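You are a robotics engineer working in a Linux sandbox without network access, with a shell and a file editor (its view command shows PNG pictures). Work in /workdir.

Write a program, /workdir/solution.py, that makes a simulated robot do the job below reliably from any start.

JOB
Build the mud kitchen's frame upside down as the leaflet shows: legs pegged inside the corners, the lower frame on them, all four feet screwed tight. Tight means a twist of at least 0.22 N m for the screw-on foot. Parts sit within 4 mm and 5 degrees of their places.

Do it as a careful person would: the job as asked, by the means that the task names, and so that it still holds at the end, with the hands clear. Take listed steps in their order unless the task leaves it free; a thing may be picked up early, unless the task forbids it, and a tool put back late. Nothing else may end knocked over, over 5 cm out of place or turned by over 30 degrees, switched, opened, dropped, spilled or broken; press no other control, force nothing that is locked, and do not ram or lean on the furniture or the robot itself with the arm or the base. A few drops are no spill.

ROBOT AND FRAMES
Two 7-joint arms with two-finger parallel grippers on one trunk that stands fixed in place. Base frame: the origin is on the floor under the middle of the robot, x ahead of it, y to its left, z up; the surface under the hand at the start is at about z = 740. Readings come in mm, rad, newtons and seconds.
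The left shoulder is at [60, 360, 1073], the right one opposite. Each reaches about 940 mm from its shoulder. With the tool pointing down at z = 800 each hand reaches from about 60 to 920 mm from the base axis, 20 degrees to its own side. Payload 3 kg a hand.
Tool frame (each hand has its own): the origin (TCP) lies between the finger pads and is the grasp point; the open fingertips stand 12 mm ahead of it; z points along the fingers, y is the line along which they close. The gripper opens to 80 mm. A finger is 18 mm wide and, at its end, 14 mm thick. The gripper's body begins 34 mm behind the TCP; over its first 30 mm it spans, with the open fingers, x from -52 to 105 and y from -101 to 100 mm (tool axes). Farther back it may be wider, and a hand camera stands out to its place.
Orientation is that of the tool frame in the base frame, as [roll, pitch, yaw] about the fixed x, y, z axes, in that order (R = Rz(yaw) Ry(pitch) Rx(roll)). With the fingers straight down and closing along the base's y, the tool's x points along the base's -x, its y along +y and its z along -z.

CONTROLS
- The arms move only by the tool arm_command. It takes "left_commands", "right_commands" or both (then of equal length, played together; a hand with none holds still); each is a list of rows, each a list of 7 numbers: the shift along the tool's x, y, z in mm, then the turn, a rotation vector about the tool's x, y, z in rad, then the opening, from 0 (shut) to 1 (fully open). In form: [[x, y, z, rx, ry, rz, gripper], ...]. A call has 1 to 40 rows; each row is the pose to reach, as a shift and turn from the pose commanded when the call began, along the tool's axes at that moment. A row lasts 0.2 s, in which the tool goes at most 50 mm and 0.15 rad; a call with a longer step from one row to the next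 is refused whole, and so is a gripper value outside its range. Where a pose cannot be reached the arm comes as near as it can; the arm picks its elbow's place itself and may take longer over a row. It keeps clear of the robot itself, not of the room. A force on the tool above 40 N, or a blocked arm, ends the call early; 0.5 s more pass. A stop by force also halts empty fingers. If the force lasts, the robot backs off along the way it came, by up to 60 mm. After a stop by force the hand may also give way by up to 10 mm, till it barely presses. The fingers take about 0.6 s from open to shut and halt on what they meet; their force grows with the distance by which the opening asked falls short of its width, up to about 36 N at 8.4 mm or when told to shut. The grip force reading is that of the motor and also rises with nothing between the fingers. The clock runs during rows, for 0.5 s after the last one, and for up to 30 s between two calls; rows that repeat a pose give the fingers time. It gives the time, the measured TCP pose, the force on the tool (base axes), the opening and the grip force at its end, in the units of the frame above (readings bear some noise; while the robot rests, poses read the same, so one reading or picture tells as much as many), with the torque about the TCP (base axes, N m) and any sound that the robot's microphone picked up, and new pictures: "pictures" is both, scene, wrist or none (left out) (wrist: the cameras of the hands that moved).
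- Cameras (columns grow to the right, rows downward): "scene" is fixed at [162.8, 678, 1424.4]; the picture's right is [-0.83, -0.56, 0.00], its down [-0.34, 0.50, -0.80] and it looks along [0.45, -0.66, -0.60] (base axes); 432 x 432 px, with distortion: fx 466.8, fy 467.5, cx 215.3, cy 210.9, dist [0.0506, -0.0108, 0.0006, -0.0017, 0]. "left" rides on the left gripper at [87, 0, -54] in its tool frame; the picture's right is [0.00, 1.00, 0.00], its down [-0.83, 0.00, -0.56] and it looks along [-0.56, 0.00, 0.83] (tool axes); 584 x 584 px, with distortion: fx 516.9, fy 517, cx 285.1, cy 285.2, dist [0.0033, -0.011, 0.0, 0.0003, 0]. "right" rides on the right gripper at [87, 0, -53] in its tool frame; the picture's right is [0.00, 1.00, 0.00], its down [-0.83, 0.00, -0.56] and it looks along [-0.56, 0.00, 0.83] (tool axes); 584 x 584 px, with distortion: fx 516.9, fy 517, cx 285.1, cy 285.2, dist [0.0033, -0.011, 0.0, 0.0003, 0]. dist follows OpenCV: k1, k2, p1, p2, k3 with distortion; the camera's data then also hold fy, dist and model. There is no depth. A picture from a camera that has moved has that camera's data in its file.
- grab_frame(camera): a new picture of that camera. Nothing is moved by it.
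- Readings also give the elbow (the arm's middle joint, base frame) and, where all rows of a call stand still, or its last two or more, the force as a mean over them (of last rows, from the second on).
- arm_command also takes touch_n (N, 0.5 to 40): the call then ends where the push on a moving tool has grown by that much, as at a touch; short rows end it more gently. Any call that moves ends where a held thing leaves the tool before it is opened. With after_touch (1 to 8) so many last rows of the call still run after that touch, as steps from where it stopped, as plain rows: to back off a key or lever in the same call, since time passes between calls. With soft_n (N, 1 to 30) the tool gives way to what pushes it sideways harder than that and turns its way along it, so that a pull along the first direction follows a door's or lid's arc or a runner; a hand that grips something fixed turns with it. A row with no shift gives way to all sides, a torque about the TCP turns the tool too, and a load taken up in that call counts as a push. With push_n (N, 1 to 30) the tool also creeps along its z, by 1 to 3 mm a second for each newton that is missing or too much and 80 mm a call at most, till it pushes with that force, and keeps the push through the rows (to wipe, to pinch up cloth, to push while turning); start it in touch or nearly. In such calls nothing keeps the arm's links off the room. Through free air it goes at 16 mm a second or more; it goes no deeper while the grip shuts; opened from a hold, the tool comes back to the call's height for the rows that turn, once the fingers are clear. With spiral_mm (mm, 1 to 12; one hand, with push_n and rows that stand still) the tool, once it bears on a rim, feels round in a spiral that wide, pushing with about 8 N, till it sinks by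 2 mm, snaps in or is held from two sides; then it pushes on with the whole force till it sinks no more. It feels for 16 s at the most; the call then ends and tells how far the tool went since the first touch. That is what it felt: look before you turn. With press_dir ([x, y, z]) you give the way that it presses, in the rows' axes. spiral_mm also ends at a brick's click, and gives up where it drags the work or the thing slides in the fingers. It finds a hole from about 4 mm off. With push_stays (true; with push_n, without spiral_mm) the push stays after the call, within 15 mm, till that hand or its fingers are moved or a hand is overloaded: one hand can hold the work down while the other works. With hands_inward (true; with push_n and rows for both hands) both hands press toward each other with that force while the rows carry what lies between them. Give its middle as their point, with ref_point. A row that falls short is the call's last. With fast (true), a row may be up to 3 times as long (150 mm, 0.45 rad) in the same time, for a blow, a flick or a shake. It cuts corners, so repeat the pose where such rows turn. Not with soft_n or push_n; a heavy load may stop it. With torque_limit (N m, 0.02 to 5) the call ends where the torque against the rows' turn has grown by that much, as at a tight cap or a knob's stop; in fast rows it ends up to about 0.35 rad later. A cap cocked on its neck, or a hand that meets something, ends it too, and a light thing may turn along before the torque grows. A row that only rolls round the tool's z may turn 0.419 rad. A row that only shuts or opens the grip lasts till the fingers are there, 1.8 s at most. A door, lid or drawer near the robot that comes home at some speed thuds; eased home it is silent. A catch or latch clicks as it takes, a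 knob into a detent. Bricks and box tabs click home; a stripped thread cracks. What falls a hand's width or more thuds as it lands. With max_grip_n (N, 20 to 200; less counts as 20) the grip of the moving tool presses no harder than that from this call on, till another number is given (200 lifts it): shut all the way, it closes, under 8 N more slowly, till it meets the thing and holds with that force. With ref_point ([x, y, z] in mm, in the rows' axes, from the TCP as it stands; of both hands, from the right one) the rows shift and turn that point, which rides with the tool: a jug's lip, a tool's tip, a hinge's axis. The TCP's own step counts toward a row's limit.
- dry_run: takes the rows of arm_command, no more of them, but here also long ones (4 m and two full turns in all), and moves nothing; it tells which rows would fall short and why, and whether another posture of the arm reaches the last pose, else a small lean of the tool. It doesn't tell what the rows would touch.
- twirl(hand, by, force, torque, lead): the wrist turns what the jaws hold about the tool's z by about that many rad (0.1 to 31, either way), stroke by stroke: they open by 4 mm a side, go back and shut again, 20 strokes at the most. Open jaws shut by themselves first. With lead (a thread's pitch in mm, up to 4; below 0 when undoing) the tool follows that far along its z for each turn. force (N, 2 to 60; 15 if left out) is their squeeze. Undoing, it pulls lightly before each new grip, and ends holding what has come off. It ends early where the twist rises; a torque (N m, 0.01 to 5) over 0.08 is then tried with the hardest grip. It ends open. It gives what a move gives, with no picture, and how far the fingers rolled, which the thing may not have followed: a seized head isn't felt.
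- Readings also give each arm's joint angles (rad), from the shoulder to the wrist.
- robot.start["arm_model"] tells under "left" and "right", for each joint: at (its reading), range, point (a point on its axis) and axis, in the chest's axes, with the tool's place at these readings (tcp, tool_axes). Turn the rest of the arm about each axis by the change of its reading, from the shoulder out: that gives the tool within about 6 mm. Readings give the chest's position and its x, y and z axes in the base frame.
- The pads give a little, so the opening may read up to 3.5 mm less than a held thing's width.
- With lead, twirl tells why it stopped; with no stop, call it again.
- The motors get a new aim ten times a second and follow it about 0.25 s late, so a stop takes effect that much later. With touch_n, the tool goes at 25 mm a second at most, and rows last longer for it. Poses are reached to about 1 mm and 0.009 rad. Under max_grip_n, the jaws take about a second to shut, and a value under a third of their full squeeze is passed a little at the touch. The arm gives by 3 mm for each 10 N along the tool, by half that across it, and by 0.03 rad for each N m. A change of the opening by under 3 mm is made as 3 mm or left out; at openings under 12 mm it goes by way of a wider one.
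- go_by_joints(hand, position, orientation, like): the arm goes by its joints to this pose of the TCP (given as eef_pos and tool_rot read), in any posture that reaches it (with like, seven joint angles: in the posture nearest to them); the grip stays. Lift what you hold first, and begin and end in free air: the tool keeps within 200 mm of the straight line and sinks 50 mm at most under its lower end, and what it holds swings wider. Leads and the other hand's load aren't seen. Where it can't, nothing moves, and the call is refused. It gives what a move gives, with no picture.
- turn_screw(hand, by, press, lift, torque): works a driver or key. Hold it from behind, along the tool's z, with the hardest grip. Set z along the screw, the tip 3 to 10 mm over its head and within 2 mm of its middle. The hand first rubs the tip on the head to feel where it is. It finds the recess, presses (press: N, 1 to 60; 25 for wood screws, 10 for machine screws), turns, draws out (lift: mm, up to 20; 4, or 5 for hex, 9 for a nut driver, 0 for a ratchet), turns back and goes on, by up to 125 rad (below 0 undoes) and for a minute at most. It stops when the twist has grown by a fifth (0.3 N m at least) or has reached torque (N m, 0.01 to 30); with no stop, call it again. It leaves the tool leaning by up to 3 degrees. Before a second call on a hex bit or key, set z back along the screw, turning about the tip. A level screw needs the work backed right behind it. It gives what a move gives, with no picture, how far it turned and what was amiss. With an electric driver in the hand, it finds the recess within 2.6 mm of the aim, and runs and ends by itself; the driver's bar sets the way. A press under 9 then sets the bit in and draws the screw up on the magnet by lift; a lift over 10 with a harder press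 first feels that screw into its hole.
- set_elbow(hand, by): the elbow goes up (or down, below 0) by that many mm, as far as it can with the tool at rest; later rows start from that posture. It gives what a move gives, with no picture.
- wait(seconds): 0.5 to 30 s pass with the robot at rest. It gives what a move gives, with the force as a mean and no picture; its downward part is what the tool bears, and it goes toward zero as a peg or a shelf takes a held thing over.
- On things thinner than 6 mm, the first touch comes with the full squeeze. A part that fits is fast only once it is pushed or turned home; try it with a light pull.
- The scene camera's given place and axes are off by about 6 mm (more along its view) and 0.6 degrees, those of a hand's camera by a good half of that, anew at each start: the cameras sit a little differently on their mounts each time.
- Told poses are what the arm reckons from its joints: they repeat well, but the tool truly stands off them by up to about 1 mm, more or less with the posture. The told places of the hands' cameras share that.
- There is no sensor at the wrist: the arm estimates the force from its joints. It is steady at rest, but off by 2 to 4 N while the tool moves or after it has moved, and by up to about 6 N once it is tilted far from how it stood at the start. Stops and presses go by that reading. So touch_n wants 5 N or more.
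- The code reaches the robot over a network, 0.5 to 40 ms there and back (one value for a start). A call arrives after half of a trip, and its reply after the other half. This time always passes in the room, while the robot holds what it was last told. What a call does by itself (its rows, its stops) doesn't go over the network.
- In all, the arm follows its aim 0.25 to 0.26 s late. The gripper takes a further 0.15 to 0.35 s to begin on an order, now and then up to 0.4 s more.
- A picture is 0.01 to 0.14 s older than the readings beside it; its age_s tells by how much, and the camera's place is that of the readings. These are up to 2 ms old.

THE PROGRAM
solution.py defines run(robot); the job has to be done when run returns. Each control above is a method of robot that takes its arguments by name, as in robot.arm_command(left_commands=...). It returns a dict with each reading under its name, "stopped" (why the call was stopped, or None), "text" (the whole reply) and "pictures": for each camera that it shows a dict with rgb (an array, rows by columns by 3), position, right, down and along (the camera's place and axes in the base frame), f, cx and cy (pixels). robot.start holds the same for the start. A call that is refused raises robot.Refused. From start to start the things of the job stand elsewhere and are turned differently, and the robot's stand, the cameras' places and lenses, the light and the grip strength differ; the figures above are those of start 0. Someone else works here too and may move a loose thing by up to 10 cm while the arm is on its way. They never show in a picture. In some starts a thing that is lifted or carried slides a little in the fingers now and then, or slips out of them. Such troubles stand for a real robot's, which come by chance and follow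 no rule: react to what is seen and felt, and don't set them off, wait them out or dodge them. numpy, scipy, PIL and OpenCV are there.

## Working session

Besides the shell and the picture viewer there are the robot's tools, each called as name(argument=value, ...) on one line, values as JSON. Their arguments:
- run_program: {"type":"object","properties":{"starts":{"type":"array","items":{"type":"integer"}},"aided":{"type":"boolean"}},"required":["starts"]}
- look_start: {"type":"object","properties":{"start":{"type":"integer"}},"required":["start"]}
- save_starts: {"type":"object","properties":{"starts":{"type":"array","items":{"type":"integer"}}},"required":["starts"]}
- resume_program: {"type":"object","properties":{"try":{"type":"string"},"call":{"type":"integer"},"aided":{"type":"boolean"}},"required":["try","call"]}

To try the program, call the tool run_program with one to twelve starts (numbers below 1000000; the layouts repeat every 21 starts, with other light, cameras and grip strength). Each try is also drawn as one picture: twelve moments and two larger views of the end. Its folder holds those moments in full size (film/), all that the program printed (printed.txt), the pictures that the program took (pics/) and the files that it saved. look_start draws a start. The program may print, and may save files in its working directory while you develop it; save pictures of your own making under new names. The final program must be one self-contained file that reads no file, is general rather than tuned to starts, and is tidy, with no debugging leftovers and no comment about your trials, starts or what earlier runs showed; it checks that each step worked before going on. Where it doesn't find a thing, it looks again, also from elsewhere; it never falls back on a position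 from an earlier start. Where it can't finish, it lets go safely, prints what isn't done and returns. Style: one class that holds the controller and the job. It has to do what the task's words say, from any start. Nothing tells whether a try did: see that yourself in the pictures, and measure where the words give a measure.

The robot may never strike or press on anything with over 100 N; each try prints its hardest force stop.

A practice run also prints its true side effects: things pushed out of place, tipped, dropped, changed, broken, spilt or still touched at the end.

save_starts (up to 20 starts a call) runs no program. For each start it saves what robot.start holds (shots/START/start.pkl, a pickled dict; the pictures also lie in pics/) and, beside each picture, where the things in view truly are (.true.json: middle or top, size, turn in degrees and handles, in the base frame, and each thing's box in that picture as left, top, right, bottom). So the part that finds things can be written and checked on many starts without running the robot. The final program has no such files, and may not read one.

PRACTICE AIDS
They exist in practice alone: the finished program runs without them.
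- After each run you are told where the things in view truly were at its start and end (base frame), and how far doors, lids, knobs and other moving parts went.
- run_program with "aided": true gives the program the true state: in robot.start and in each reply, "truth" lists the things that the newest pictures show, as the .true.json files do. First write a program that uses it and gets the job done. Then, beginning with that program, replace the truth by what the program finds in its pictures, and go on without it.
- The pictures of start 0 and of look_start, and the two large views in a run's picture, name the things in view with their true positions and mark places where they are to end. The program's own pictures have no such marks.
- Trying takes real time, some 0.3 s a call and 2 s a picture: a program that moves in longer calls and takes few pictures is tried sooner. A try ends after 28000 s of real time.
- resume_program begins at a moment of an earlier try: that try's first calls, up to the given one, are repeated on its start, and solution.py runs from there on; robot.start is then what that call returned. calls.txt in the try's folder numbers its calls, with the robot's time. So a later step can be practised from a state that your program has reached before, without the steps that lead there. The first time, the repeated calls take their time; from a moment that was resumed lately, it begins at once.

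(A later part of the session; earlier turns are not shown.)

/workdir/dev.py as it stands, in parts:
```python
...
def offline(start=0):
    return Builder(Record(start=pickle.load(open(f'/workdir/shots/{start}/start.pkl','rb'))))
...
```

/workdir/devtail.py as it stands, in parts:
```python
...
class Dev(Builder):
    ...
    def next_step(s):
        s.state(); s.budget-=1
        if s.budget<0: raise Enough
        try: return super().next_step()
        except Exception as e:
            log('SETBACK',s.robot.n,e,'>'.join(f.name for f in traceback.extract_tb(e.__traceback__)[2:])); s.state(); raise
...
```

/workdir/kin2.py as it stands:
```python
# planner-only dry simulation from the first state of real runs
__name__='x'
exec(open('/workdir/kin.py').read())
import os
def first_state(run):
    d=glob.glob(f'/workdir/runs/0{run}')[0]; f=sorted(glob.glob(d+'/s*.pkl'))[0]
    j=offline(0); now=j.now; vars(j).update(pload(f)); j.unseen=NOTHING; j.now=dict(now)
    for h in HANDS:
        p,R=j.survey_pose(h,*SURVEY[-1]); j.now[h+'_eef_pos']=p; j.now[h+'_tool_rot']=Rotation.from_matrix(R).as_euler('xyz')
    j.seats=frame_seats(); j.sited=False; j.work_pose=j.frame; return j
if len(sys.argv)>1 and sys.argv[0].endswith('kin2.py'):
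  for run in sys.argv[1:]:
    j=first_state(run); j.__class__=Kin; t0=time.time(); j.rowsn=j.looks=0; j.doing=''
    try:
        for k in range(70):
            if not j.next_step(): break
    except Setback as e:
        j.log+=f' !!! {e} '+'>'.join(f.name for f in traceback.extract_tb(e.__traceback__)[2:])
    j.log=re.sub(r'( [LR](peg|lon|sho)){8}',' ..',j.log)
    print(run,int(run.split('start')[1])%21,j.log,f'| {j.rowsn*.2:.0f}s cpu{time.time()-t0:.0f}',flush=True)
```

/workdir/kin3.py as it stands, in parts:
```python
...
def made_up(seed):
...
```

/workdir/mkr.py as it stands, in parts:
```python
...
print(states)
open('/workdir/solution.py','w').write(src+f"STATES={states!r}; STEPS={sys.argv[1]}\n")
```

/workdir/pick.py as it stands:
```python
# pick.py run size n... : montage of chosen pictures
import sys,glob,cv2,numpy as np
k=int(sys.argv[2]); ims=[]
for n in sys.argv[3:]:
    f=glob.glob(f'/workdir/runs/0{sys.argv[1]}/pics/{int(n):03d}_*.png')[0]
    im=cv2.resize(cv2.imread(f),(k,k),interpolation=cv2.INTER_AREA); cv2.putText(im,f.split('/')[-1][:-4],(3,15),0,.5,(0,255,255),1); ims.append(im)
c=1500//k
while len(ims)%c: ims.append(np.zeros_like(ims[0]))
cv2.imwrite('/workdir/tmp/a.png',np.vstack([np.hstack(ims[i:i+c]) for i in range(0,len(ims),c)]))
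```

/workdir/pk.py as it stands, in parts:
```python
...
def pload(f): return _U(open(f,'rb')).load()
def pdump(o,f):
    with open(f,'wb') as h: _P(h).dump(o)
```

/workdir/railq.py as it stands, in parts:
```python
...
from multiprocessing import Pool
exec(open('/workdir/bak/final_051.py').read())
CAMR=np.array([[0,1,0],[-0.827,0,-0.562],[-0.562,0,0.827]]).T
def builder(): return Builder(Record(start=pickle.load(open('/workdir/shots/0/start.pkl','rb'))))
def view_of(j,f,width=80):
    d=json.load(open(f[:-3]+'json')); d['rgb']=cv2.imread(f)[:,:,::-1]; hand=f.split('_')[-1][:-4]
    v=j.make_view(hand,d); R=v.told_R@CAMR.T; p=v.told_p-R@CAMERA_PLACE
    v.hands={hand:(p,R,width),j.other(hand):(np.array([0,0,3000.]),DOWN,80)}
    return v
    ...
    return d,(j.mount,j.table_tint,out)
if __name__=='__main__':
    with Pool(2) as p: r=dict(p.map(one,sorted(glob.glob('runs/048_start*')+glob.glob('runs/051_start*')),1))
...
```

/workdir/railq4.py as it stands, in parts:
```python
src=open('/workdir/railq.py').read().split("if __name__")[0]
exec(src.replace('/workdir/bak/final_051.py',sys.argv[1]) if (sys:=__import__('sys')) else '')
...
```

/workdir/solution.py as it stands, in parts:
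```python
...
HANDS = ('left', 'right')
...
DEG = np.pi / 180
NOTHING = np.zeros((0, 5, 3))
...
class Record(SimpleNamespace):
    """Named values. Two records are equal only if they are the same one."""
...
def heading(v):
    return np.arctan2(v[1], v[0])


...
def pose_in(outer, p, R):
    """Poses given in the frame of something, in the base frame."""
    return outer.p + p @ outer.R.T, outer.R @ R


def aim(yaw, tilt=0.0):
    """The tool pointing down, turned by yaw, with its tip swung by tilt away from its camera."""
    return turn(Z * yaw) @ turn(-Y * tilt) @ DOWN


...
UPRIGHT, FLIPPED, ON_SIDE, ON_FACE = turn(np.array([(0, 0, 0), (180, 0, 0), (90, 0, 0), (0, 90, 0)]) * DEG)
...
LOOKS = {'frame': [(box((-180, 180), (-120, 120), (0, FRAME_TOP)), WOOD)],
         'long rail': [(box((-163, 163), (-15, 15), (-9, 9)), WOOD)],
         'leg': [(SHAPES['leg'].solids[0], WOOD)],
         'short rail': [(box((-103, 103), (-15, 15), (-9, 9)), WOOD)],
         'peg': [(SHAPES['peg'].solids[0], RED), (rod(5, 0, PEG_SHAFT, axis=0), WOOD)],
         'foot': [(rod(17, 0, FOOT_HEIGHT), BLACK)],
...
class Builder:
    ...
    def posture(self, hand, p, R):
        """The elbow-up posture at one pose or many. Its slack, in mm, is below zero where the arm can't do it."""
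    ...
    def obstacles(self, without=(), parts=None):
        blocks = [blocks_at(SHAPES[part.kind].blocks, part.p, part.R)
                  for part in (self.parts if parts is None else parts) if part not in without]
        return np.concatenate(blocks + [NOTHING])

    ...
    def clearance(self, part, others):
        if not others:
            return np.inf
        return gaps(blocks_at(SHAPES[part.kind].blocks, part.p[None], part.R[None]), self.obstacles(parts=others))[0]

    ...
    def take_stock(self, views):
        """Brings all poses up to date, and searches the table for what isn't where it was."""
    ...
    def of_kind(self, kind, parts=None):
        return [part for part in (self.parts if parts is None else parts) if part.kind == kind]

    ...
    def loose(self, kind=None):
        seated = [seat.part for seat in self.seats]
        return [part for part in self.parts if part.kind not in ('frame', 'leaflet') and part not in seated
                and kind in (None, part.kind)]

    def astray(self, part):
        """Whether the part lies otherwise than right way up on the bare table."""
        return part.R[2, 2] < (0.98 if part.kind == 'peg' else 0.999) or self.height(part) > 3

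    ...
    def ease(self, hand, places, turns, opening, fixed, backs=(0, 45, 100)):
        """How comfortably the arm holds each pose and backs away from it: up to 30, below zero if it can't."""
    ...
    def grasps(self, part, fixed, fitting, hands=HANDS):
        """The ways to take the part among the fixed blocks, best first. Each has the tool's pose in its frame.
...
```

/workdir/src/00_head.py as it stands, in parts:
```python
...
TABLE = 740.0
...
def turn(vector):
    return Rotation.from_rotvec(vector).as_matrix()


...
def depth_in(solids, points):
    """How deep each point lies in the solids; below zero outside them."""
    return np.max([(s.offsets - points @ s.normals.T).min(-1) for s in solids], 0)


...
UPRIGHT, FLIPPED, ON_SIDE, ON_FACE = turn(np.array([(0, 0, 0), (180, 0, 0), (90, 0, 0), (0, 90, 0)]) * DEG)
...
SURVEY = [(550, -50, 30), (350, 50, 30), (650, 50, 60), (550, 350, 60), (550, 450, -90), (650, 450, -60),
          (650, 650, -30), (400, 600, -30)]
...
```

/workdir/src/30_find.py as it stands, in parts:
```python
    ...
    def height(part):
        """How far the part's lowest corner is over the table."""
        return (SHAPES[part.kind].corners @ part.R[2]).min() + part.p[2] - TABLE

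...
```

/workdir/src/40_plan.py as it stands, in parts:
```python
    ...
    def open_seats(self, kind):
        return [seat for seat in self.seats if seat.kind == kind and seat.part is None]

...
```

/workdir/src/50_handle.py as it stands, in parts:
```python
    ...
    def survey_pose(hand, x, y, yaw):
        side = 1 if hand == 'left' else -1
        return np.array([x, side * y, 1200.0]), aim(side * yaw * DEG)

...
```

```bash
cd /workdir && md5sum solution.py bak/final_052.py runs/052_start120/solution.py && python3 - <<'E'
import glob
for s in (110,109,112):
    fs=sorted((f.split('/')[-1][:-4] for f in glob.glob(f'/workdir/runs/052_start{s}/pics/*.png')),key=lambda f:int(f.split('_')[0]))
    print(s,' '.join(f.replace('_left','l').replace('_right','r') for f in fs))
E
```

```text
0bac7e8353c87fb8560349c72cd5e463  solution.py
0bac7e8353c87fb8560349c72cd5e463  bak/final_052.py
0bac7e8353c87fb8560349c72cd5e463  runs/052_start120/solution.py
110 000_scene 000l 000r 005l 008l 010l 013l 016l 018l 020l 023l 025r 028r 030r 032r 035r 037r 039r 042r 045r 052r 055r 061r 063r 070r 073r 078r 083l 090l 092l 098l 100l 107l 109l 115l 117l 124l 129l 131l 133l 135l 138l 140l 142l 144l 146r 149r 151r 153r 156r 158r 160r 162r 165l 171l 173l 181l 184r 191r 193r 201r 203r 209r 212r 219r 223l 225l 227l 229l 231l 233l 236l 238l 241r 243r 245r 247r 250r 252r 254r 256r 258l 260l 263l 265l 267l 269l 271l 273l 275r 277r 280r 282r 284r 286r 288r 290r 292l 295l 297l 299l 301l 303l 305l 307l 309r 311r 314r 316r 318r 320r 322r 324r 327l 330l 332l 334l 336l 338l 340l 342l 344r 346r 348r 350r 353r 355r 357r 359r 361l 363l 365l 367l 369l 372l 374l 376l 379r 381r 383r 385r 387r 389r 391r 394r
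109 000_scene 000l 000r 005l 008l 010l 013l 016l 018l 020l 023l 025r 028r 030r 033r 036r 038r 040r 043r 046r 053r 055r 061r 067l 074l 076l 082l 086r 092r 095r 104r 106r 113r 115r 121r 125l 131l 133l 139l 145r 151r 154r 162r 164r 170r 172r 176r 183r 186l 192l 195l 202l 205l 211l 213l 221l 224r 231l 233l 235l 237l 240l 242l 244l 246l 248r 250r 252r 254r 257r 259r 261r 263r 265r 272l 274l 276l 278l 280l 282l 284l 286l 290r 292r 294r 296r 298r 300r 302r 304r 311l 317l 319l 323l 333l 336l 342l 345l 349l 358l 366r 372r 374r 378r 388r 391r 397l 399l 401l 404l 406l 408l 410l 412l 414r 416r 418r 420r 422r 424r 426r 429r 431r 437r 439r 443r 453r 457l 460l 466l 470l 475l 478l 487l 490r 493r 500r 502r 506r 509r 518r 520r 522r 528r 530r 536r 539r 552r 555l 557l 563l 566l 570l 573l 586l 590r 596r 599r 664r 667r 673r 676r 741r 744l 750l 752l 806l 808l 814l 816l 880l 883l 885l 887l 889l 891l 893l 895l 897l 899r 901r 903r 905r 907r 909r 911r 913r
112 000_scene 000l 000r 005l 008l 010l 013l 015l 018l 020l 023l 025r 028r 030r 032r 035r 037r 039r 042r 045r 052r 054r 060r 068l 075l 077l 086l 089l 096l 098l 104l 108r 114r 116r 122r 126r 132r 135r 140r 145l 152l 154l 159l 163r 169r 172r 180r 184l 191l 194l 202l 207r 213r 215r 223r 226l 232l 235l 242l 246r 252r 254r 258r 268r 270r 277r 279r 283r 292r 298l 304l 306l 310l 320l 323l 330l 332l 336l 346l 350r 355r 362r 364r 369r 372r 381r 385l 387l 398l 400l 402l 404l 407l 409l 411l 413l 415r 417r 419r 421r 423r 425r 427r 429r 432l 434l 440l 442l 446l 450l 459l 463r 465r 471r 473r 478r 481r 495r 498l 500l 506l 508l 513l 517l 531l 534r 543l 545l 547l 549l 552l 554l 556l 558l 560r 562r 564r 566r 568r 570r 572r 574r 576r 586l 588l 590l 592l 594l 596l 598l 600l 602r 604r 606r 608r 611r 613r 615r 617r 621r 627r 630r 680r 684l 690l 692l 746l 749r 755r 757r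 809r 813l 819l 821l 876l 879l 881l 883l 885l 887l 889l 891l 893l 895r 897r 899r 901r 903r 905r 907r 909r
```

View /workdir/runs/052_start110/film.png

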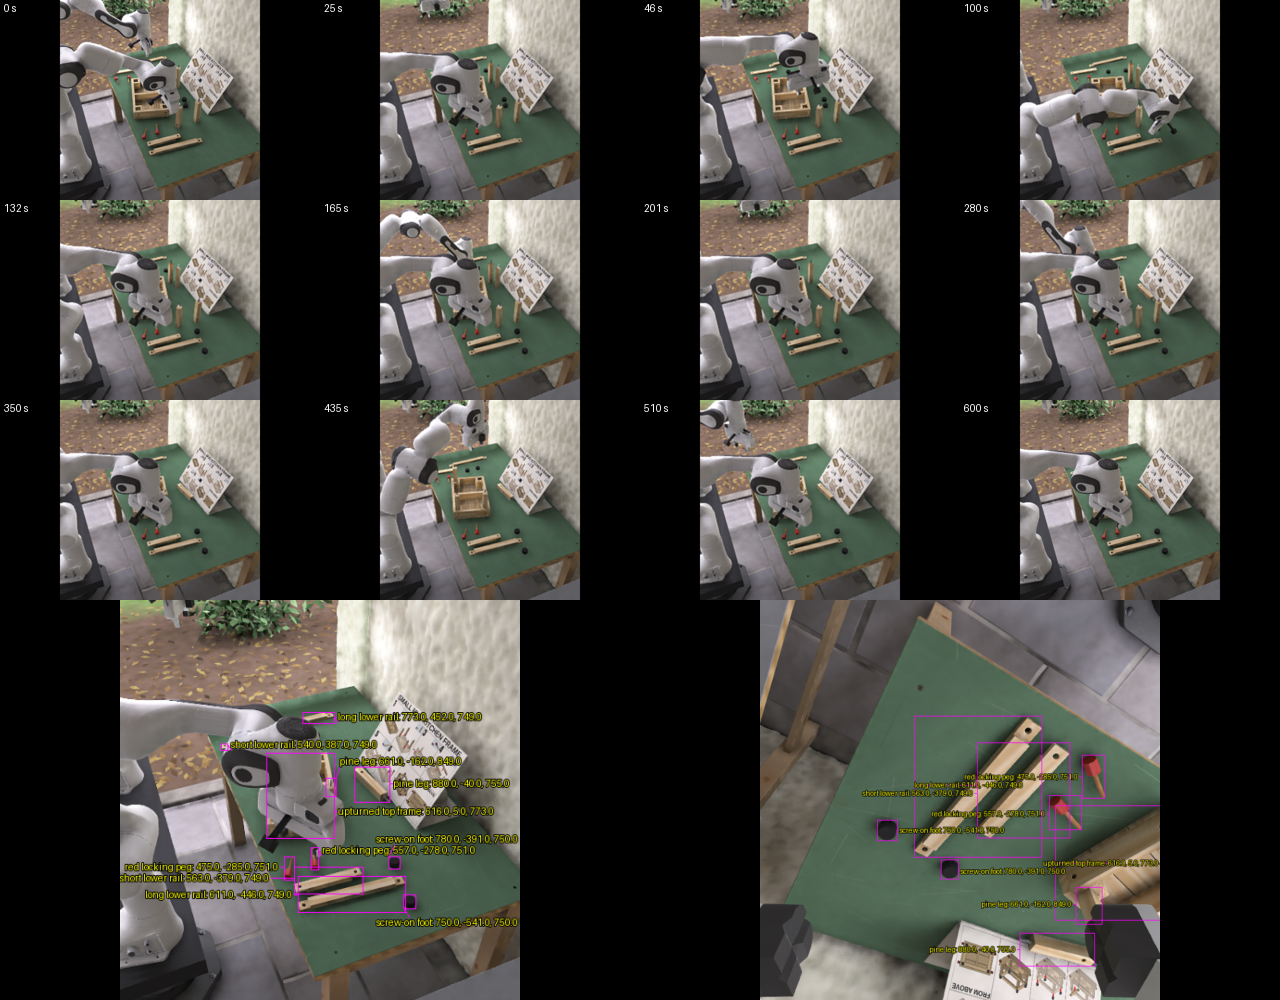

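```bash
cd /workdir && python3 pick.py 52_start110 370 117 124 129 133 146 151 223 227 && cat > r110.py <<'E'
import sys
src=open('/workdir/railq.py').read().split("if __name__")[0].replace('/workdir/bak/final_051.py','/workdir/solution.py')
exec(src)
np.set_printoptions(precision=2,suppress=True,linewidth=160)
def pics(d): return sorted((f for f in glob.glob(d+'/pics/*.png') if '/000_' not in f),key=lambda f:int(f.split('/')[-1].split('_')[0]))
def num(f): return int(f.split('/')[-1].split('_')[0])
d='runs/052_start110'; fs=pics(d); j=builder()
j.take_stock([view_of(j,f) for f in fs[:16]])
j.take_stock([view_of(j,f) for f in fs if 129<=num(f)<=162])
for p in j.parts: print(p.kind,p.p,p.R[:,2],round(heading(p.R[:,0])/DEG))
print(j.shoulder)
pickle.dump(([vars(p) for p in j.parts],vars(j.table_top),j.table_area),open('tmp/s110.pkl','wb'))
E
time python3 r110.py
```

```text
frame [616.39   3.71 739.84] [-0.  0.  1.] 74
long rail [773.89 450.95 748.79] [-0. -0.  1.] 0
long rail [ 611.64 -445.46  748.82] [-0.  0.  1.] 175
leg [ 693.44 -302.01  739.95] [-0.  0.  1.] 42
leg [ 822.14 -305.15  739.99] [-0.  0.  1.] 92
leg [833.35 131.9  739.96] [-0.  0.  1.] 93
short rail [ 562.87 -378.14  748.91] [ 0. -0.  1.] -4
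short rail [540.6  385.82 748.8 ] [ 0. -0.  1.] -6
peg [ 468.86 -296.33  750.69] [-0. -0.  1.] 59
peg [ 553.31 -290.22  750.66] [-0. -0.  1.] 72
peg [551.06 287.39 750.67] [0. 0. 1.] -110
peg [460.21 306.69 750.6 ] [0. 0. 1.] -87
leaflet [1008.41  -73.22  740.09] [-0. -0.  1.] 1
foot [719.9  330.24 740.01] [-0.  0.  1.] 0
foot [810.28 329.82 740.  ] [-0. -0.  1.] 0
foot [ 751.   -540.54  740.01] [ 0. -0.  1.] 0
leg [866.59  59.22 755.22] [ 0.14 -0.99  0.  ] 4
foot [ 781.03 -391.13  740.02] [ 0. -0.  1.] 0
{'left': array([  59.9,  360. , 1073. ]), 'right': array([  59.9, -360. , 1073. ])}
real	0m48.528s
user	0m44.816s
sys	0m0.684s
```

View /workdir/tmp/a.png

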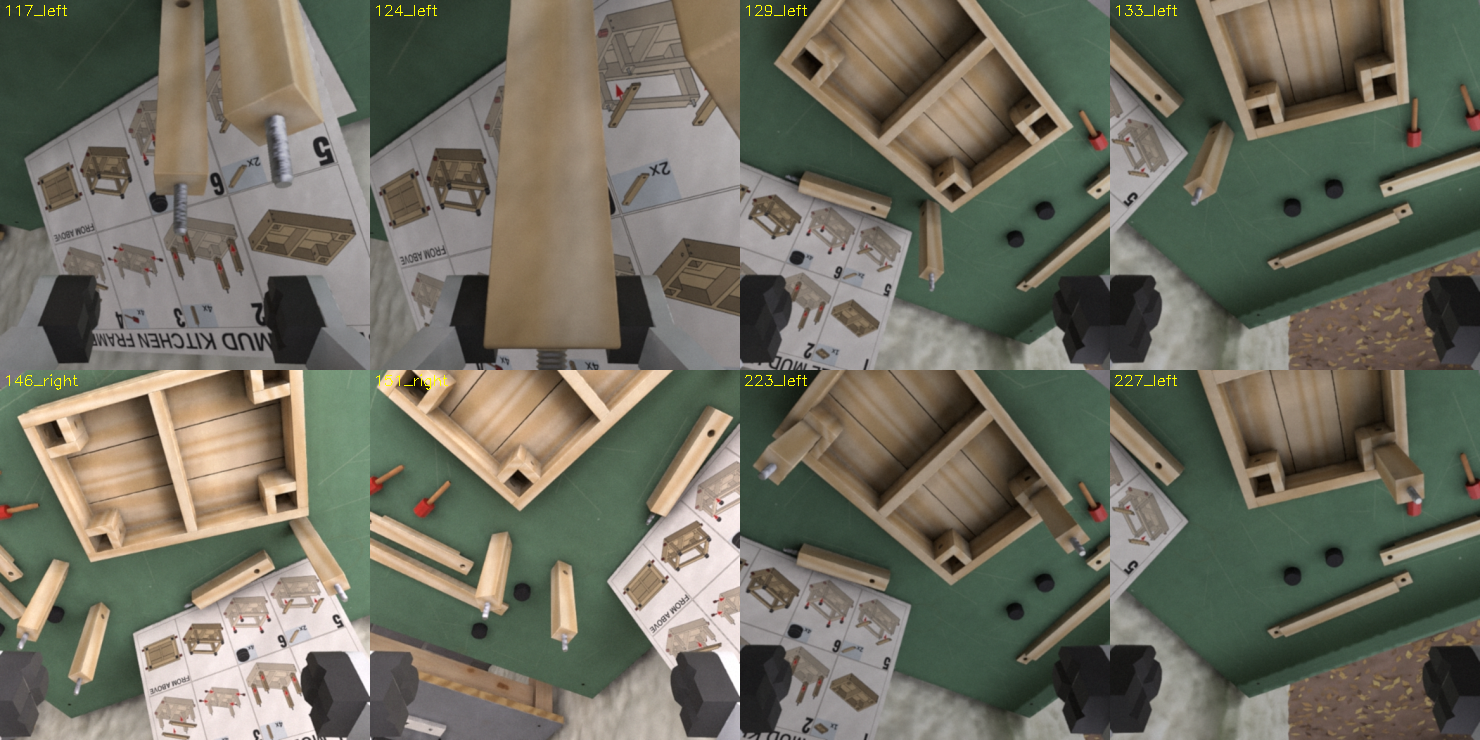

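```bash
cd /workdir && cat > r110b.py <<'E'
import sys,time
src=open('/workdir/railq.py').read().split("if __name__")[0].replace('/workdir/bak/final_051.py','/workdir/solution.py')
exec(src)
np.set_printoptions(precision=2,suppress=True,linewidth=160)
j=builder(); parts,top,j.table_area=pickle.load(open('tmp/s110.pkl','rb')); j.parts=[Record(**p) for p in parts]; j.table_top=Record(**top)
j.frame=j.of_kind('frame')[0]; j.work_pose=j.frame; j.unseen=NOTHING
part=[p for p in j.loose('leg') if j.astray(p)][0]
if __name__=='__main__':
    fixed=j.obstacles([part]); body=LOOKS['leg'][0][0].corners
    corners,sizes=pose_in(part,body,UPRIGHT)[0],np.ptp(body,axis=0)
    reach=part.R[:,sizes.argmax()]*(1,1,0)*max(sizes.max()/2-20,0)
    points=np.r_[corners.mean(0)[:2],corners[:,2].max()]+np.outer((0,.5,-.5,1,-1),reach)
    print('clear of leaflet',j.clearance(part,j.of_kind('leaflet')),'frame',j.clearance(part,[j.frame]))
    for tilt in (15,30,42,50,58):
        T=np.array([aim(y*DEG,tilt*DEG) for y in range(0,360,20)])
        turns=np.tile(T,(len(points),1,1)); places=np.repeat(points,len(T),0)-12*turns[:,:,2]+9*np.abs(turns[:,2,:1])*Z
        for h in HANDS:
            print(tilt,h,'slack',j.posture(h,places,turns).slack.reshape(5,-1).max(1),'ease',j.ease(h,places,turns,0,fixed).reshape(5,-1).max(1))
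    for dx in range(-40,-160,-15):
        row=[]
        for dy in range(-240,241,40):
            spot=Record(kind='leg',p=part.p+(dx,dy,0),R=part.R)
            c=j.clearance(spot,[p for p in j.parts if p is not part])
            row.append('  x' if c<4 else '%3d'%sum(w.ease>8 for w in j.grasps(spot,fixed,False)))
        print(dx,' '.join(row))
E
time python3 r110b.py
```

```text
clear of leaflet 6.803526890689284 frame 60.0
15 left slack [-59.75 -77.92 -42.44 -96.9  -26.03] ease [-59.75 -77.92 -42.44 -96.9  -26.03]
15 right slack [-39.72 -32.34 -48.27 -26.17 -57.96] ease [-39.72 -32.34 -48.27 -26.17 -57.96]
30 left slack [-23.7  -41.76  -6.52 -60.64   9.72] ease [-23.7  -41.76  -6.52 -60.64  -7.94]
30 right slack [ -3.81   3.5  -12.31   9.58 -21.98] ease [ -3.81   3.5  -12.31   9.58 -21.98]
42 left slack [ -7.72 -25.49   9.17 -44.08  25.12] ease [ -7.72 -25.49  -6.98 -44.08 -23.21]
42 right slack [11.82 18.99  3.49 24.99 -5.99] ease [-5.5  -0.44 -2.53  3.   -5.99]
50 left slack [ -4.21 -21.67  12.34 -39.91  26.84] ease [ -4.21 -21.67  -0.27 -39.91 -20.22]
50 right slack [14.89 20.58  6.79 26.78 -2.41] ease [ -4.78 -15.19  -5.29 -19.76  -2.41]
58 left slack [ -4.71 -22.67  12.43 -40.81  27.76] ease [ -4.71 -22.67  -5.78 -40.81 -19.47]
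58 right slack [15.07 22.01  6.77 27.61 -2.95] ease [ -1.08 -28.91  -1.35 -18.94  -2.95]
-40   x   x   0   0   0   0   0   0   x   x   x   x   x
-55   x   x   x   0   0   0   0   0   x   x   x   x   x
-70   x   x   x   5   4   0   0   0   x   x   x   x   x
-85   x   x   x   2   1   0   0   x   x   x   x   x   x
-100   x   x   1   0   0   0   x   x   x   x   x   x   x
-115   x   2   0   0   x   x   x   x   x   x   x   x   x
-130   x   2   0   x   x   x   x   x   x   x   x   x   x
-145   0   1   x   x   x   x   x   x   x   x   x   x   x
real	0m1.042s
user	0m0.873s
sys	0m0.071s
```

```bash
cd /workdir && cat k3.sh; cat kin3.py; cat layouts.py | head -50; ls tmp/found*.pkl | wc -l; cat pk.py
```

```text
# k3.sh OUT ids... : two workers
export OMP_NUM_THREADS=1 OPENBLAS_NUM_THREADS=1; out=$1; shift
echo "$@" | tr ' ' '\n' | xargs -P2 -n1 python3 /workdir/kin3.py > /workdir/tmp/$out 2>&1
# planner-only dry simulation on made-up layouts
import sys,os
ARGS=sys.argv[1:]; MAIN=sys.argv[0].endswith('kin3.py'); sys.argv=['x']
exec(open('/workdir/kin2.py').read())
POOL=pload('/workdir/tmp/layouts.pkl')
def origin(t): c=t.corners; return np.array([c[:,0].min(),(c[:,1].min()+c[:,1].max())/2,0])
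FAR={'leg':905,'foot':865,'peg':620,'long rail':885,'short rail':810}
def made_up(seed):
    r=np.random.default_rng(seed); j=first_state('49_start20')
    while True:
        base,table,_=POOL[r.integers(21)]; o=origin(table); m=r.choice([1,-1])
        off=o*(1,m,1)
        j.table_top=box((off[0],off[0]+715),(off[1]-650,off[1]+650),(table.corners[:,2].min(),table.corners[:,2].max()))
        def draw(kind,side,jit):
            while True:
                ps,t,_=POOL[r.integers(21)]; c=[p for p in ps if p.kind==kind]; p=c[r.integers(len(c))]
                q=p.p-origin(t); yaw=heading(p.R[:,0]); s=np.sign(q[1])*side if side else r.choice([1,-1])
                q=q*(1,s,1)+off+np.r_[r.normal(0,jit,2),0]; yaw=yaw*s+r.normal(0,.03 if kind=='leaflet' else .15)
                if kind in('leg','foot'): yaw=r.uniform(-3.14,3.14)
                R=turn(Z*(yaw-heading(p.R[:,0])))@p.R
                return Record(kind=kind,p=q,R=R,quality=1,support=100)
        j.parts=[]; ok=True
        for kind,side in [('frame',0),('leaflet',0)]+[(k,s) for k in('peg','peg','short rail','long rail','leg','leg','foot','foot') for s in(1,-1)]:
            for _ in range(300):
                p=draw(kind,side,{'frame':12,'leaflet':8,'peg':20}.get(kind,35))
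                own=blocks_at(blocks_of([SHAPES[kind].bounds]) if kind=='frame' else SHAPES[kind].blocks,p.p,p.R)
                if j.parts and gaps(own[None],j.obstacles())[0]<16: continue
                pts=pose_in(p,SHAPES[kind].bounds.corners,p.R)[0]; pts[:,2]=j.table_top.corners[:,2].mean()
                if kind!='leaflet' and depth_in([j.table_top],pts).min()<(-5 if kind=='frame' else 8): continue
                if kind in FAR and min(np.linalg.norm((p.p-j.shoulder[h])[:2]) for h in HANDS)>FAR[kind]: continue
                j.parts.append(p); break
            else: ok=False; break
        if ok: break
    j.frame=j.work_pose=j.parts[0]; return j
def simulate(j):
    j.__class__=Kin; t0=time.time(); j.rowsn=j.looks=0; j.doing=''; setbacks=0
    for k in range(90):
        try:
            j.attempt=None
            if not j.next_step(): break
        except Setback as e:
            j.log+=f' !!! {e} '+'>'.join(f.name for f in traceback.extract_tb(e.__traceback__)[2:]); j.failed=True; break
    else: j.log+=' !!! endless'
    j.log=re.sub(r'( [LR](peg|lon|sho)){8}',' ..',j.log)
    return j.log+f' | {j.rowsn*.2:.0f}s cpu{time.time()-t0:.0f}'
if MAIN:
    for a in ARGS:
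        j=first_state(a) if '_' in a else made_up(int(a))
        out=simulate(j)
        if '!!!' in out: j.robot=None; j.now={k:v for k,v in j.now.items() if k!='pictures'}; pdump(vars(j),f'/workdir/tmp/fail{a}.pkl')
        print(a,out,flush=True)
import json,glob,numpy as np
def layout(s):
    seen=[]
    for f in sorted(glob.glob(f'/workdir/shots/{s}/pics/*.true.json')):
        for t in json.load(open(f))['things']:
            if not any(np.linalg.norm(np.array(t['centre'])-u['centre'])<3 for u in seen): seen.append(t)
    return seen
20
import pickle,types
class _U(pickle.Unpickler):
    def find_class(s,m,n): return Record if n in('SimpleNamespace','Record') else super().find_class(m,n)
class _P(pickle.Pickler):
    def reducer_override(s,o): return (types.SimpleNamespace,(),vars(o)) if isinstance(o,types.SimpleNamespace) else NotImplemented
def pload(f): return _U(open(f,'rb')).load()
def pdump(o,f):
    with open(f,'wb') as h: _P(h).dump(o)
```

```bash
cd /workdir && cat kin2.py; cat kin.py | head -120; ls tmp | grep -v "^fail\|^found" | tr '\n' ' ' | cut -c1-1500
```

```text
# planner-only dry simulation from the first state of real runs
__name__='x'
exec(open('/workdir/kin.py').read())
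import os
def first_state(run):
    d=glob.glob(f'/workdir/runs/0{run}')[0]; f=sorted(glob.glob(d+'/s*.pkl'))[0]
    j=offline(0); now=j.now; vars(j).update(pload(f)); j.unseen=NOTHING; j.now=dict(now)
    for h in HANDS:
        p,R=j.survey_pose(h,*SURVEY[-1]); j.now[h+'_eef_pos']=p; j.now[h+'_tool_rot']=Rotation.from_matrix(R).as_euler('xyz')
    j.seats=frame_seats(); j.sited=False; j.work_pose=j.frame; return j
if len(sys.argv)>1 and sys.argv[0].endswith('kin2.py'):
  for run in sys.argv[1:]:
    j=first_state(run); j.__class__=Kin; t0=time.time(); j.rowsn=j.looks=0; j.doing=''
    try:
        for k in range(70):
            if not j.next_step(): break
    except Setback as e:
        j.log+=f' !!! {e} '+'>'.join(f.name for f in traceback.extract_tb(e.__traceback__)[2:])
    j.log=re.sub(r'( [LR](peg|lon|sho)){8}',' ..',j.log)
    print(run,int(run.split('start')[1])%21,j.log,f'| {j.rowsn*.2:.0f}s cpu{time.time()-t0:.0f}',flush=True)
# planner-only dry simulation: moves succeed, pictures are skipped
exec(open('/workdir/dev.py').read()); exec(load_src())
import re,traceback
class Kin(Builder):
    log=''
    def follow(s,hand,places,turns,**o):
        s.rowsn+=len(places); sl=s.posture(hand,places,turns).slack.min()
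        if sl<-3: s.log+=f' [slack {sl:.0f} {s.doing} {places[s.posture(hand,places,turns).slack.argmin()].round()} {s.posture(hand,places[-1],turns[-1]).twist:.1f} '+[x.name for x in traceback.extract_stack() if x.name in('push_peg','bring','hover','look_at','fit_peg','pick','put_down')][-1]+']'
        n=dict(s.now); n[hand+'_eef_pos']=places[-1]; n[hand+'_tool_rot']=Rotation.from_matrix(turns[-1]).as_euler('xyz'); n['stopped']=None
        n[hand+'_grip_width']=s.opening[hand] or (s.grip_width(s.attempt[0],turns[-1]) if s.attempt else 0); s.take(n)
        if o.get('touch_n') in (5,6) and s.doing=='foot': return 'touch'
    def go(s,hand,p,R):
        s.goal=(hand,p,R); super().go(hand,p,R)
    def rehearse(s,g):
        c=super().rehearse(g); s.log+=f'{c},'; return c
    def look(s,h): s.looks+=1
    def go_home(s,h):
        s.now=dict(s.now); s.now[h+'_joint angles']=HOME_JOINTS; super().go_home(h)
    def recheck(s,*a): pass
    def raise_elbow(s,*a): pass
    def see_frame(s,*a): pass
    def fit(s,parts,*a,**k):
        for p in parts: p.quality=1
    def roll(s,*a,**k): pass
    def stud_tip(s,v,e): return e
    def tighten(s,hand,seat): s.shift(hand,50*Z)
    def force(s,hand):
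        s.k=-getattr(s,'k',-1); return Z*10*s.k
    def grip_foot(s,*a): pass
    def wind_back(s,*a): pass
    def pick(s,part,way):
        s.doing=part.kind; s.log+=f' {way.hand[0].upper()}{part.kind[:3]}'; s.src=part.p; tilt=np.degrees(np.arccos(np.clip(-(part.R@way.R)[2,2],-1,1)))
        if tilt>1 and part.kind!='peg': s.log+='/%.0f'%tilt
        super().pick(part,way)
    def put_down(s,h,spot): s.log+='(%.0f,%.0f>%.0f,%.0f)'%(*s.src[:2]/10,*spot.p[:2]/10); super().put_down(h,spot)
for st in map(int,sys.argv[1:] if __name__=="__main__" else []):
    j=found(st); j.__class__=Kin; j.frame=j.of_kind('frame')[0]; t0=time.time(); j.rowsn=j.looks=0; j.doing=''
    try:
        for h in sorted(HANDS,key=lambda h:-abs(j.tool(h)[0][1]))*2: j.go_home(h)
        j.work_pose=j.frame
        for k in range(70):
            if not j.next_step(): break
    except Setback as e:
        j.log+=f' !!! {e} '+'>'.join(f.name for f in traceback.extract_tb(e.__traceback__)[2:])
        j.robot=None; j.now={k:v for k,v in j.now.items() if k!='pictures'}; pdump(vars(j),f'/workdir/tmp/kin{st}.pkl')
    j.log=re.sub(r'( [LR](peg|lon|sho)){8}',' ..',j.log)
    print(st,j.log,f'| {j.rowsn*.2:.0f}s {j.looks}pics cpu{time.time()-t0:.0f}',flush=True)
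a.png a1.py a2.py a3.py a4.py a5.py all.py b.png c1.py c2.py c3.py crop.py d20.py d21.py d22.py d23.py d24.py dbg1.py dbg_route.py e1.py e2.py e3.py exphead.py f1.py frozen g1.py k.py k2.py kin1.pkl kin14.pkl kin6.pkl kin8.pkl kin9.pkl lay.py layouts.pkl m0.pkl m_left0.png m_left1.png m_right0.png m_right1.png m_scene0.png m_scene1.png maps.py mont.py o1 o1.old o1.txt o2 o2.old o2.txt p1.png p1.py p2.png p2.py p3.py p4.py p5.py p6.py p7.py p8.py q1.py q2.py q3.py q4.py r1 r2 r3 railpics.pkl s110.pkl show.py st.py st29_start42.pkl st29_start43.pkl st29_start45.pkl st29_start46.pkl st29_start47.pkl st29_start48.pkl st29_start49.pkl st29_start50.pkl st29_start51.pkl st29_start52.pkl st29_start53.pkl stock29_start42.pkl stock29_start43.pkl stock29_start46.pkl stray.py t1.pkl t1.py t10.py t11.py t12.py t13.py t14.py t15.py t16.py t17.py t2.pkl t2.py t20.py t21.py t22.py t3.py t4.py t5.py t6.py t7.py t8.py t9.py tr.py 
```

```bash
cd /workdir && ls -d runs/0{29,3?,4?,50}_start* | while read d; do [ -n "$(ls $d | grep -m1 '^s0.*pkl')" ] && echo -n "${d#runs/0} "; done; echo; cat > kin4.py <<'E'
# planner-only: legs dropped along their way. snap: makes the cases; else runs them
import sys,os,copy
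A=sys.argv[1:]; sys.argv=['x']
exec(open('/workdir/kin3.py').read())
class Kin4(Kin):
    snaps=None
    def drag(s,part,press,spot):
        s.log+=f' drag{press.hand[0].upper()}{part.kind[:3]}(%.0f,%.0f>%.0f,%.0f)'%(*part.p[:2]/10,*spot.p[:2]/10)
        s.grip_width=lambda *a:0
        try: super().drag(part,press,spot)
        finally: del s.grip_width
    def hand_over(s,way): s.log+=' pass'; super().hand_over(way)
    def bring(s,hand,p,R):
        part=s.held[hand]
        if s.snaps is not None and part.kind=='leg' and s.height(part)>25 and np.linalg.norm((part.p-p)[:2])>20:
            d={k:v for k,v in vars(s).items() if k not in('snaps','robot')}; d['now']={k:v for k,v in s.now.items() if k!='pictures'}
            s.snaps.append((copy.deepcopy(d),hand,p))
        return super().bring(hand,p,R)
def dropped(d,hand,goal,r):
    j=offline(0); vars(j).update(copy.deepcopy(d)); j.__class__=Kin4; leg=j.held[hand]; j.held[hand]=None; j.log=''
    for h in HANDS:
        p,R=j.survey_pose(h,*SURVEY[-1]); j.now[h+'_eef_pos']=p; j.now[h+'_tool_rot']=Rotation.from_matrix(R).as_euler('xyz'); j.now[h+'_grip_width']=j.opening[h]=80
    j.work_pose,j.sited=j.frame,len(j.open_seats('leg'))<4
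    start=leg.p.copy(); others=[p for p in j.parts if p is not leg]
    for _ in range(200):
        at=start+(goal-start)*r.random()**1.5; yaw=r.uniform(-np.pi,np.pi)
        leg.R=turn(Z*yaw)@ON_FACE@turn(Z*np.pi/2*r.integers(2)); leg.p=np.r_[at[:2]+r.normal(0,12,2)+leg.R[:2,2]*r.uniform(-10,30),TABLE+15]
        if j.clearance(leg,others)>0.5 and depth_in([j.table_top],pose_in(leg,np.array([[0,0,40.],[0,0,130]]),leg.R)[0]).min()>0: return j,leg
    return None,None
def recover(j,leg):
    t0=time.time(); mid=pose_in(leg,85*Z,leg.R)[0]; far=min(np.linalg.norm((mid-j.shoulder[h])[:2]) for h in HANDS)
    head=f'mid({mid[0]:.0f},{mid[1]:.0f}) far{far:.0f} open{len(j.open_seats("leg"))}'
    for k in range(30):
        try:
            j.attempt=None; j.next_step()
        except Setback as e:
            j.log+=f' !!! {e} '+'>'.join(f.name for f in traceback.extract_tb(e.__traceback__)[2:]); break
        if not j.astray(leg): break
    else: j.log+=' !!! endless'
    return head+j.log+f' cpu{time.time()-t0:.0f}'
if A and A[0]=='snap':
    for a in A[1:]:
        j=made_up(int(a)); j.__class__=Kin4; j.snaps=[]; j.rowsn=j.looks=0; j.doing=''
        try:
            while j.open_seats('leg'): j.attempt=None; j.next_step()
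        except Setback: pass
        pdump(j.snaps,f'/workdir/tmp/frozen/snap{a}.pkl')
elif A:
    for a in A:
        seed,*only=a.split(':'); snaps=pload(f'/workdir/tmp/frozen/snap{seed}.pkl')
        for i,snap in enumerate(snaps):
            if only and str(i)!=only[0]: continue
            j,leg=dropped(*snap,np.random.default_rng([int(seed),i]))
            if j: print(f'{seed}:{i}',recover(j,leg),flush=True)
E
cat > k4.sh <<'E'
export OMP_NUM_THREADS=1 OPENBLAS_NUM_THREADS=1; out=$1; shift
echo "$@" | tr ' ' '\n' | xargs -P2 -n1 python3 /workdir/kin4.py $MODE > /workdir/tmp/$out 2>&1
E
ls -ld tmp/frozen; time MODE=snap sh k4.sh sn 1 2 3 4; cat tmp/sn; time sh k4.sh d0 1 2 3 4; cat tmp/d0
```

```text
29_start42 29_start43 29_start45 29_start46 29_start47 29_start48 29_start49 29_start50 29_start51 29_start52 29_start53 30_start54 30_start55 30_start56 30_start57 31_start36 32_start37 33_start57 34_start51 35_start50 36_start43 37_start50 38_start46 39_start50 40_start58 40_start59 40_start60 40_start61 40_start63 40_start64 40_start65 40_start66 40_start67 40_start68 40_start69 40_start70 41_start65 42_start63 44_start73 44_start74 44_start75 44_start76 44_start77 44_start78 44_start79 44_start80 44_start81 44_start82 44_start84 44_start85 45_start80 46_start85 49_start20 50_start20 50_start41 
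drwxr-xr-x 2 agent agent 4096 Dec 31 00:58 tmp/frozen
1:0 mid(444,-207) far413 open4 Lleg/45(53,-23>42,-18) cpu1
2:0 mid(517,446) far465 open4 Lleg/45(53,36>51,36) cpu1
2:1 mid(762,-283) far706 open4 dragRleg(70,-34>68,-37) Rleg pass(68,-37>66,9) cpu1
1:1 mid(858,305) far800 open4 Lleg(79,21>75,6) Lleg/15 pass(79,25>60,24) cpu2
2:2 mid(703,-487) far656 open4 Rleg/15 pass(71,-40>51,-27) cpu1
1:2 mid(706,277) far651 open3 Lleg/45 [slack -4 leg [710. 275. 931.] -1.8 bring](77,22>78,21) cpu1
2:3 mid(782,208) far738 open3 Lleg(51,36>51,45) Lleg pass(70,20>57,21) cpu2
1:3 mid(666,-224) far621 open2 dragRleg(75,-23>79,-30) Rleg pass(79,-30>48,-24) cpu2
1:4 mid(394,-82) far434 open1 Rleg/45(43,-16>42,-15) cpu1
2:4 mid(683,-290) far626 open2 dragRleg(60,-26>58,-30) Rleg pass(58,-30>51,-27) cpu1
3:0 mid(746,-409) far687 open4 Rleg/15 pass(67,-37>48,-3) cpu1
2:5 mid(651,204) far611 open1 dragLleg(57,19>60,22) Lleg/15 pass(60,22>57,21) cpu1
4:0 mid(759,359) far699 open4 Lleg pass(80,43>45,21) cpu1
4:1 mid(833,360) far773 open4 Lleg pass(86,44>48,24) cpu1
4:2 mid(872,521) far828 open3 Lleg/15 pass(79,49>48,24) cpu1
4:3 mid(530,-457) far480 open2 Rleg/45(54,-37>54,-39) cpu1
4:4 mid(461,-132) far462 open1 Lleg/45(54,-10>48,-12) cpu1
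3:1 mid(817,-45) far820 open4 dragRleg(81,4>80,-3)5,7,24,7, Lleg/15 Rleg dragRleg(80,-3>80,-7) Rleg/15 pass(80,-7>78,12) cpu12
3:2 mid(833,274) far777 open3 Lleg pass(83,19>69,15) cpu1
3:3 mid(757,-392) far697 open2 Rleg/15 pass(69,-33>51,-33) cpu1
3:4 mid(742,-403) far683 open1 Rleg/15 pass(66,-40>51,-33) cpu1
real	0m52.789s
user	1m31.617s
sys	0m2.263s

real	0m21.967s
user	0m31.252s
sys	0m0.851s
```

```bash
cd /workdir && md5sum solution.py bak/final_052.py && wc -l solution.py && cat ends.py && python3 ends.py 52 111 112 113 114 115 116
```

```text
0bac7e8353c87fb8560349c72cd5e463  solution.py
0bac7e8353c87fb8560349c72cd5e463  bak/final_052.py
2087 solution.py
# ends.py run starts... : the two large end views of each try
import sys,cv2,numpy as np
ims=[]
for s in sys.argv[2:]:
    im=cv2.imread(f'/workdir/runs/0{sys.argv[1]}_start{s}/film.png')[600:]
    a=np.hstack([im[:,120:520],im[:,760:1160]]); cv2.putText(a,s,(3,25),0,.9,(0,0,255),2); ims.append(a)
while len(ims)%2: ims.append(np.zeros_like(ims[0]))
cv2.imwrite('/workdir/tmp/b.png',np.vstack([np.hstack(ims[i:i+2]) for i in range(0,len(ims),2)]))
```

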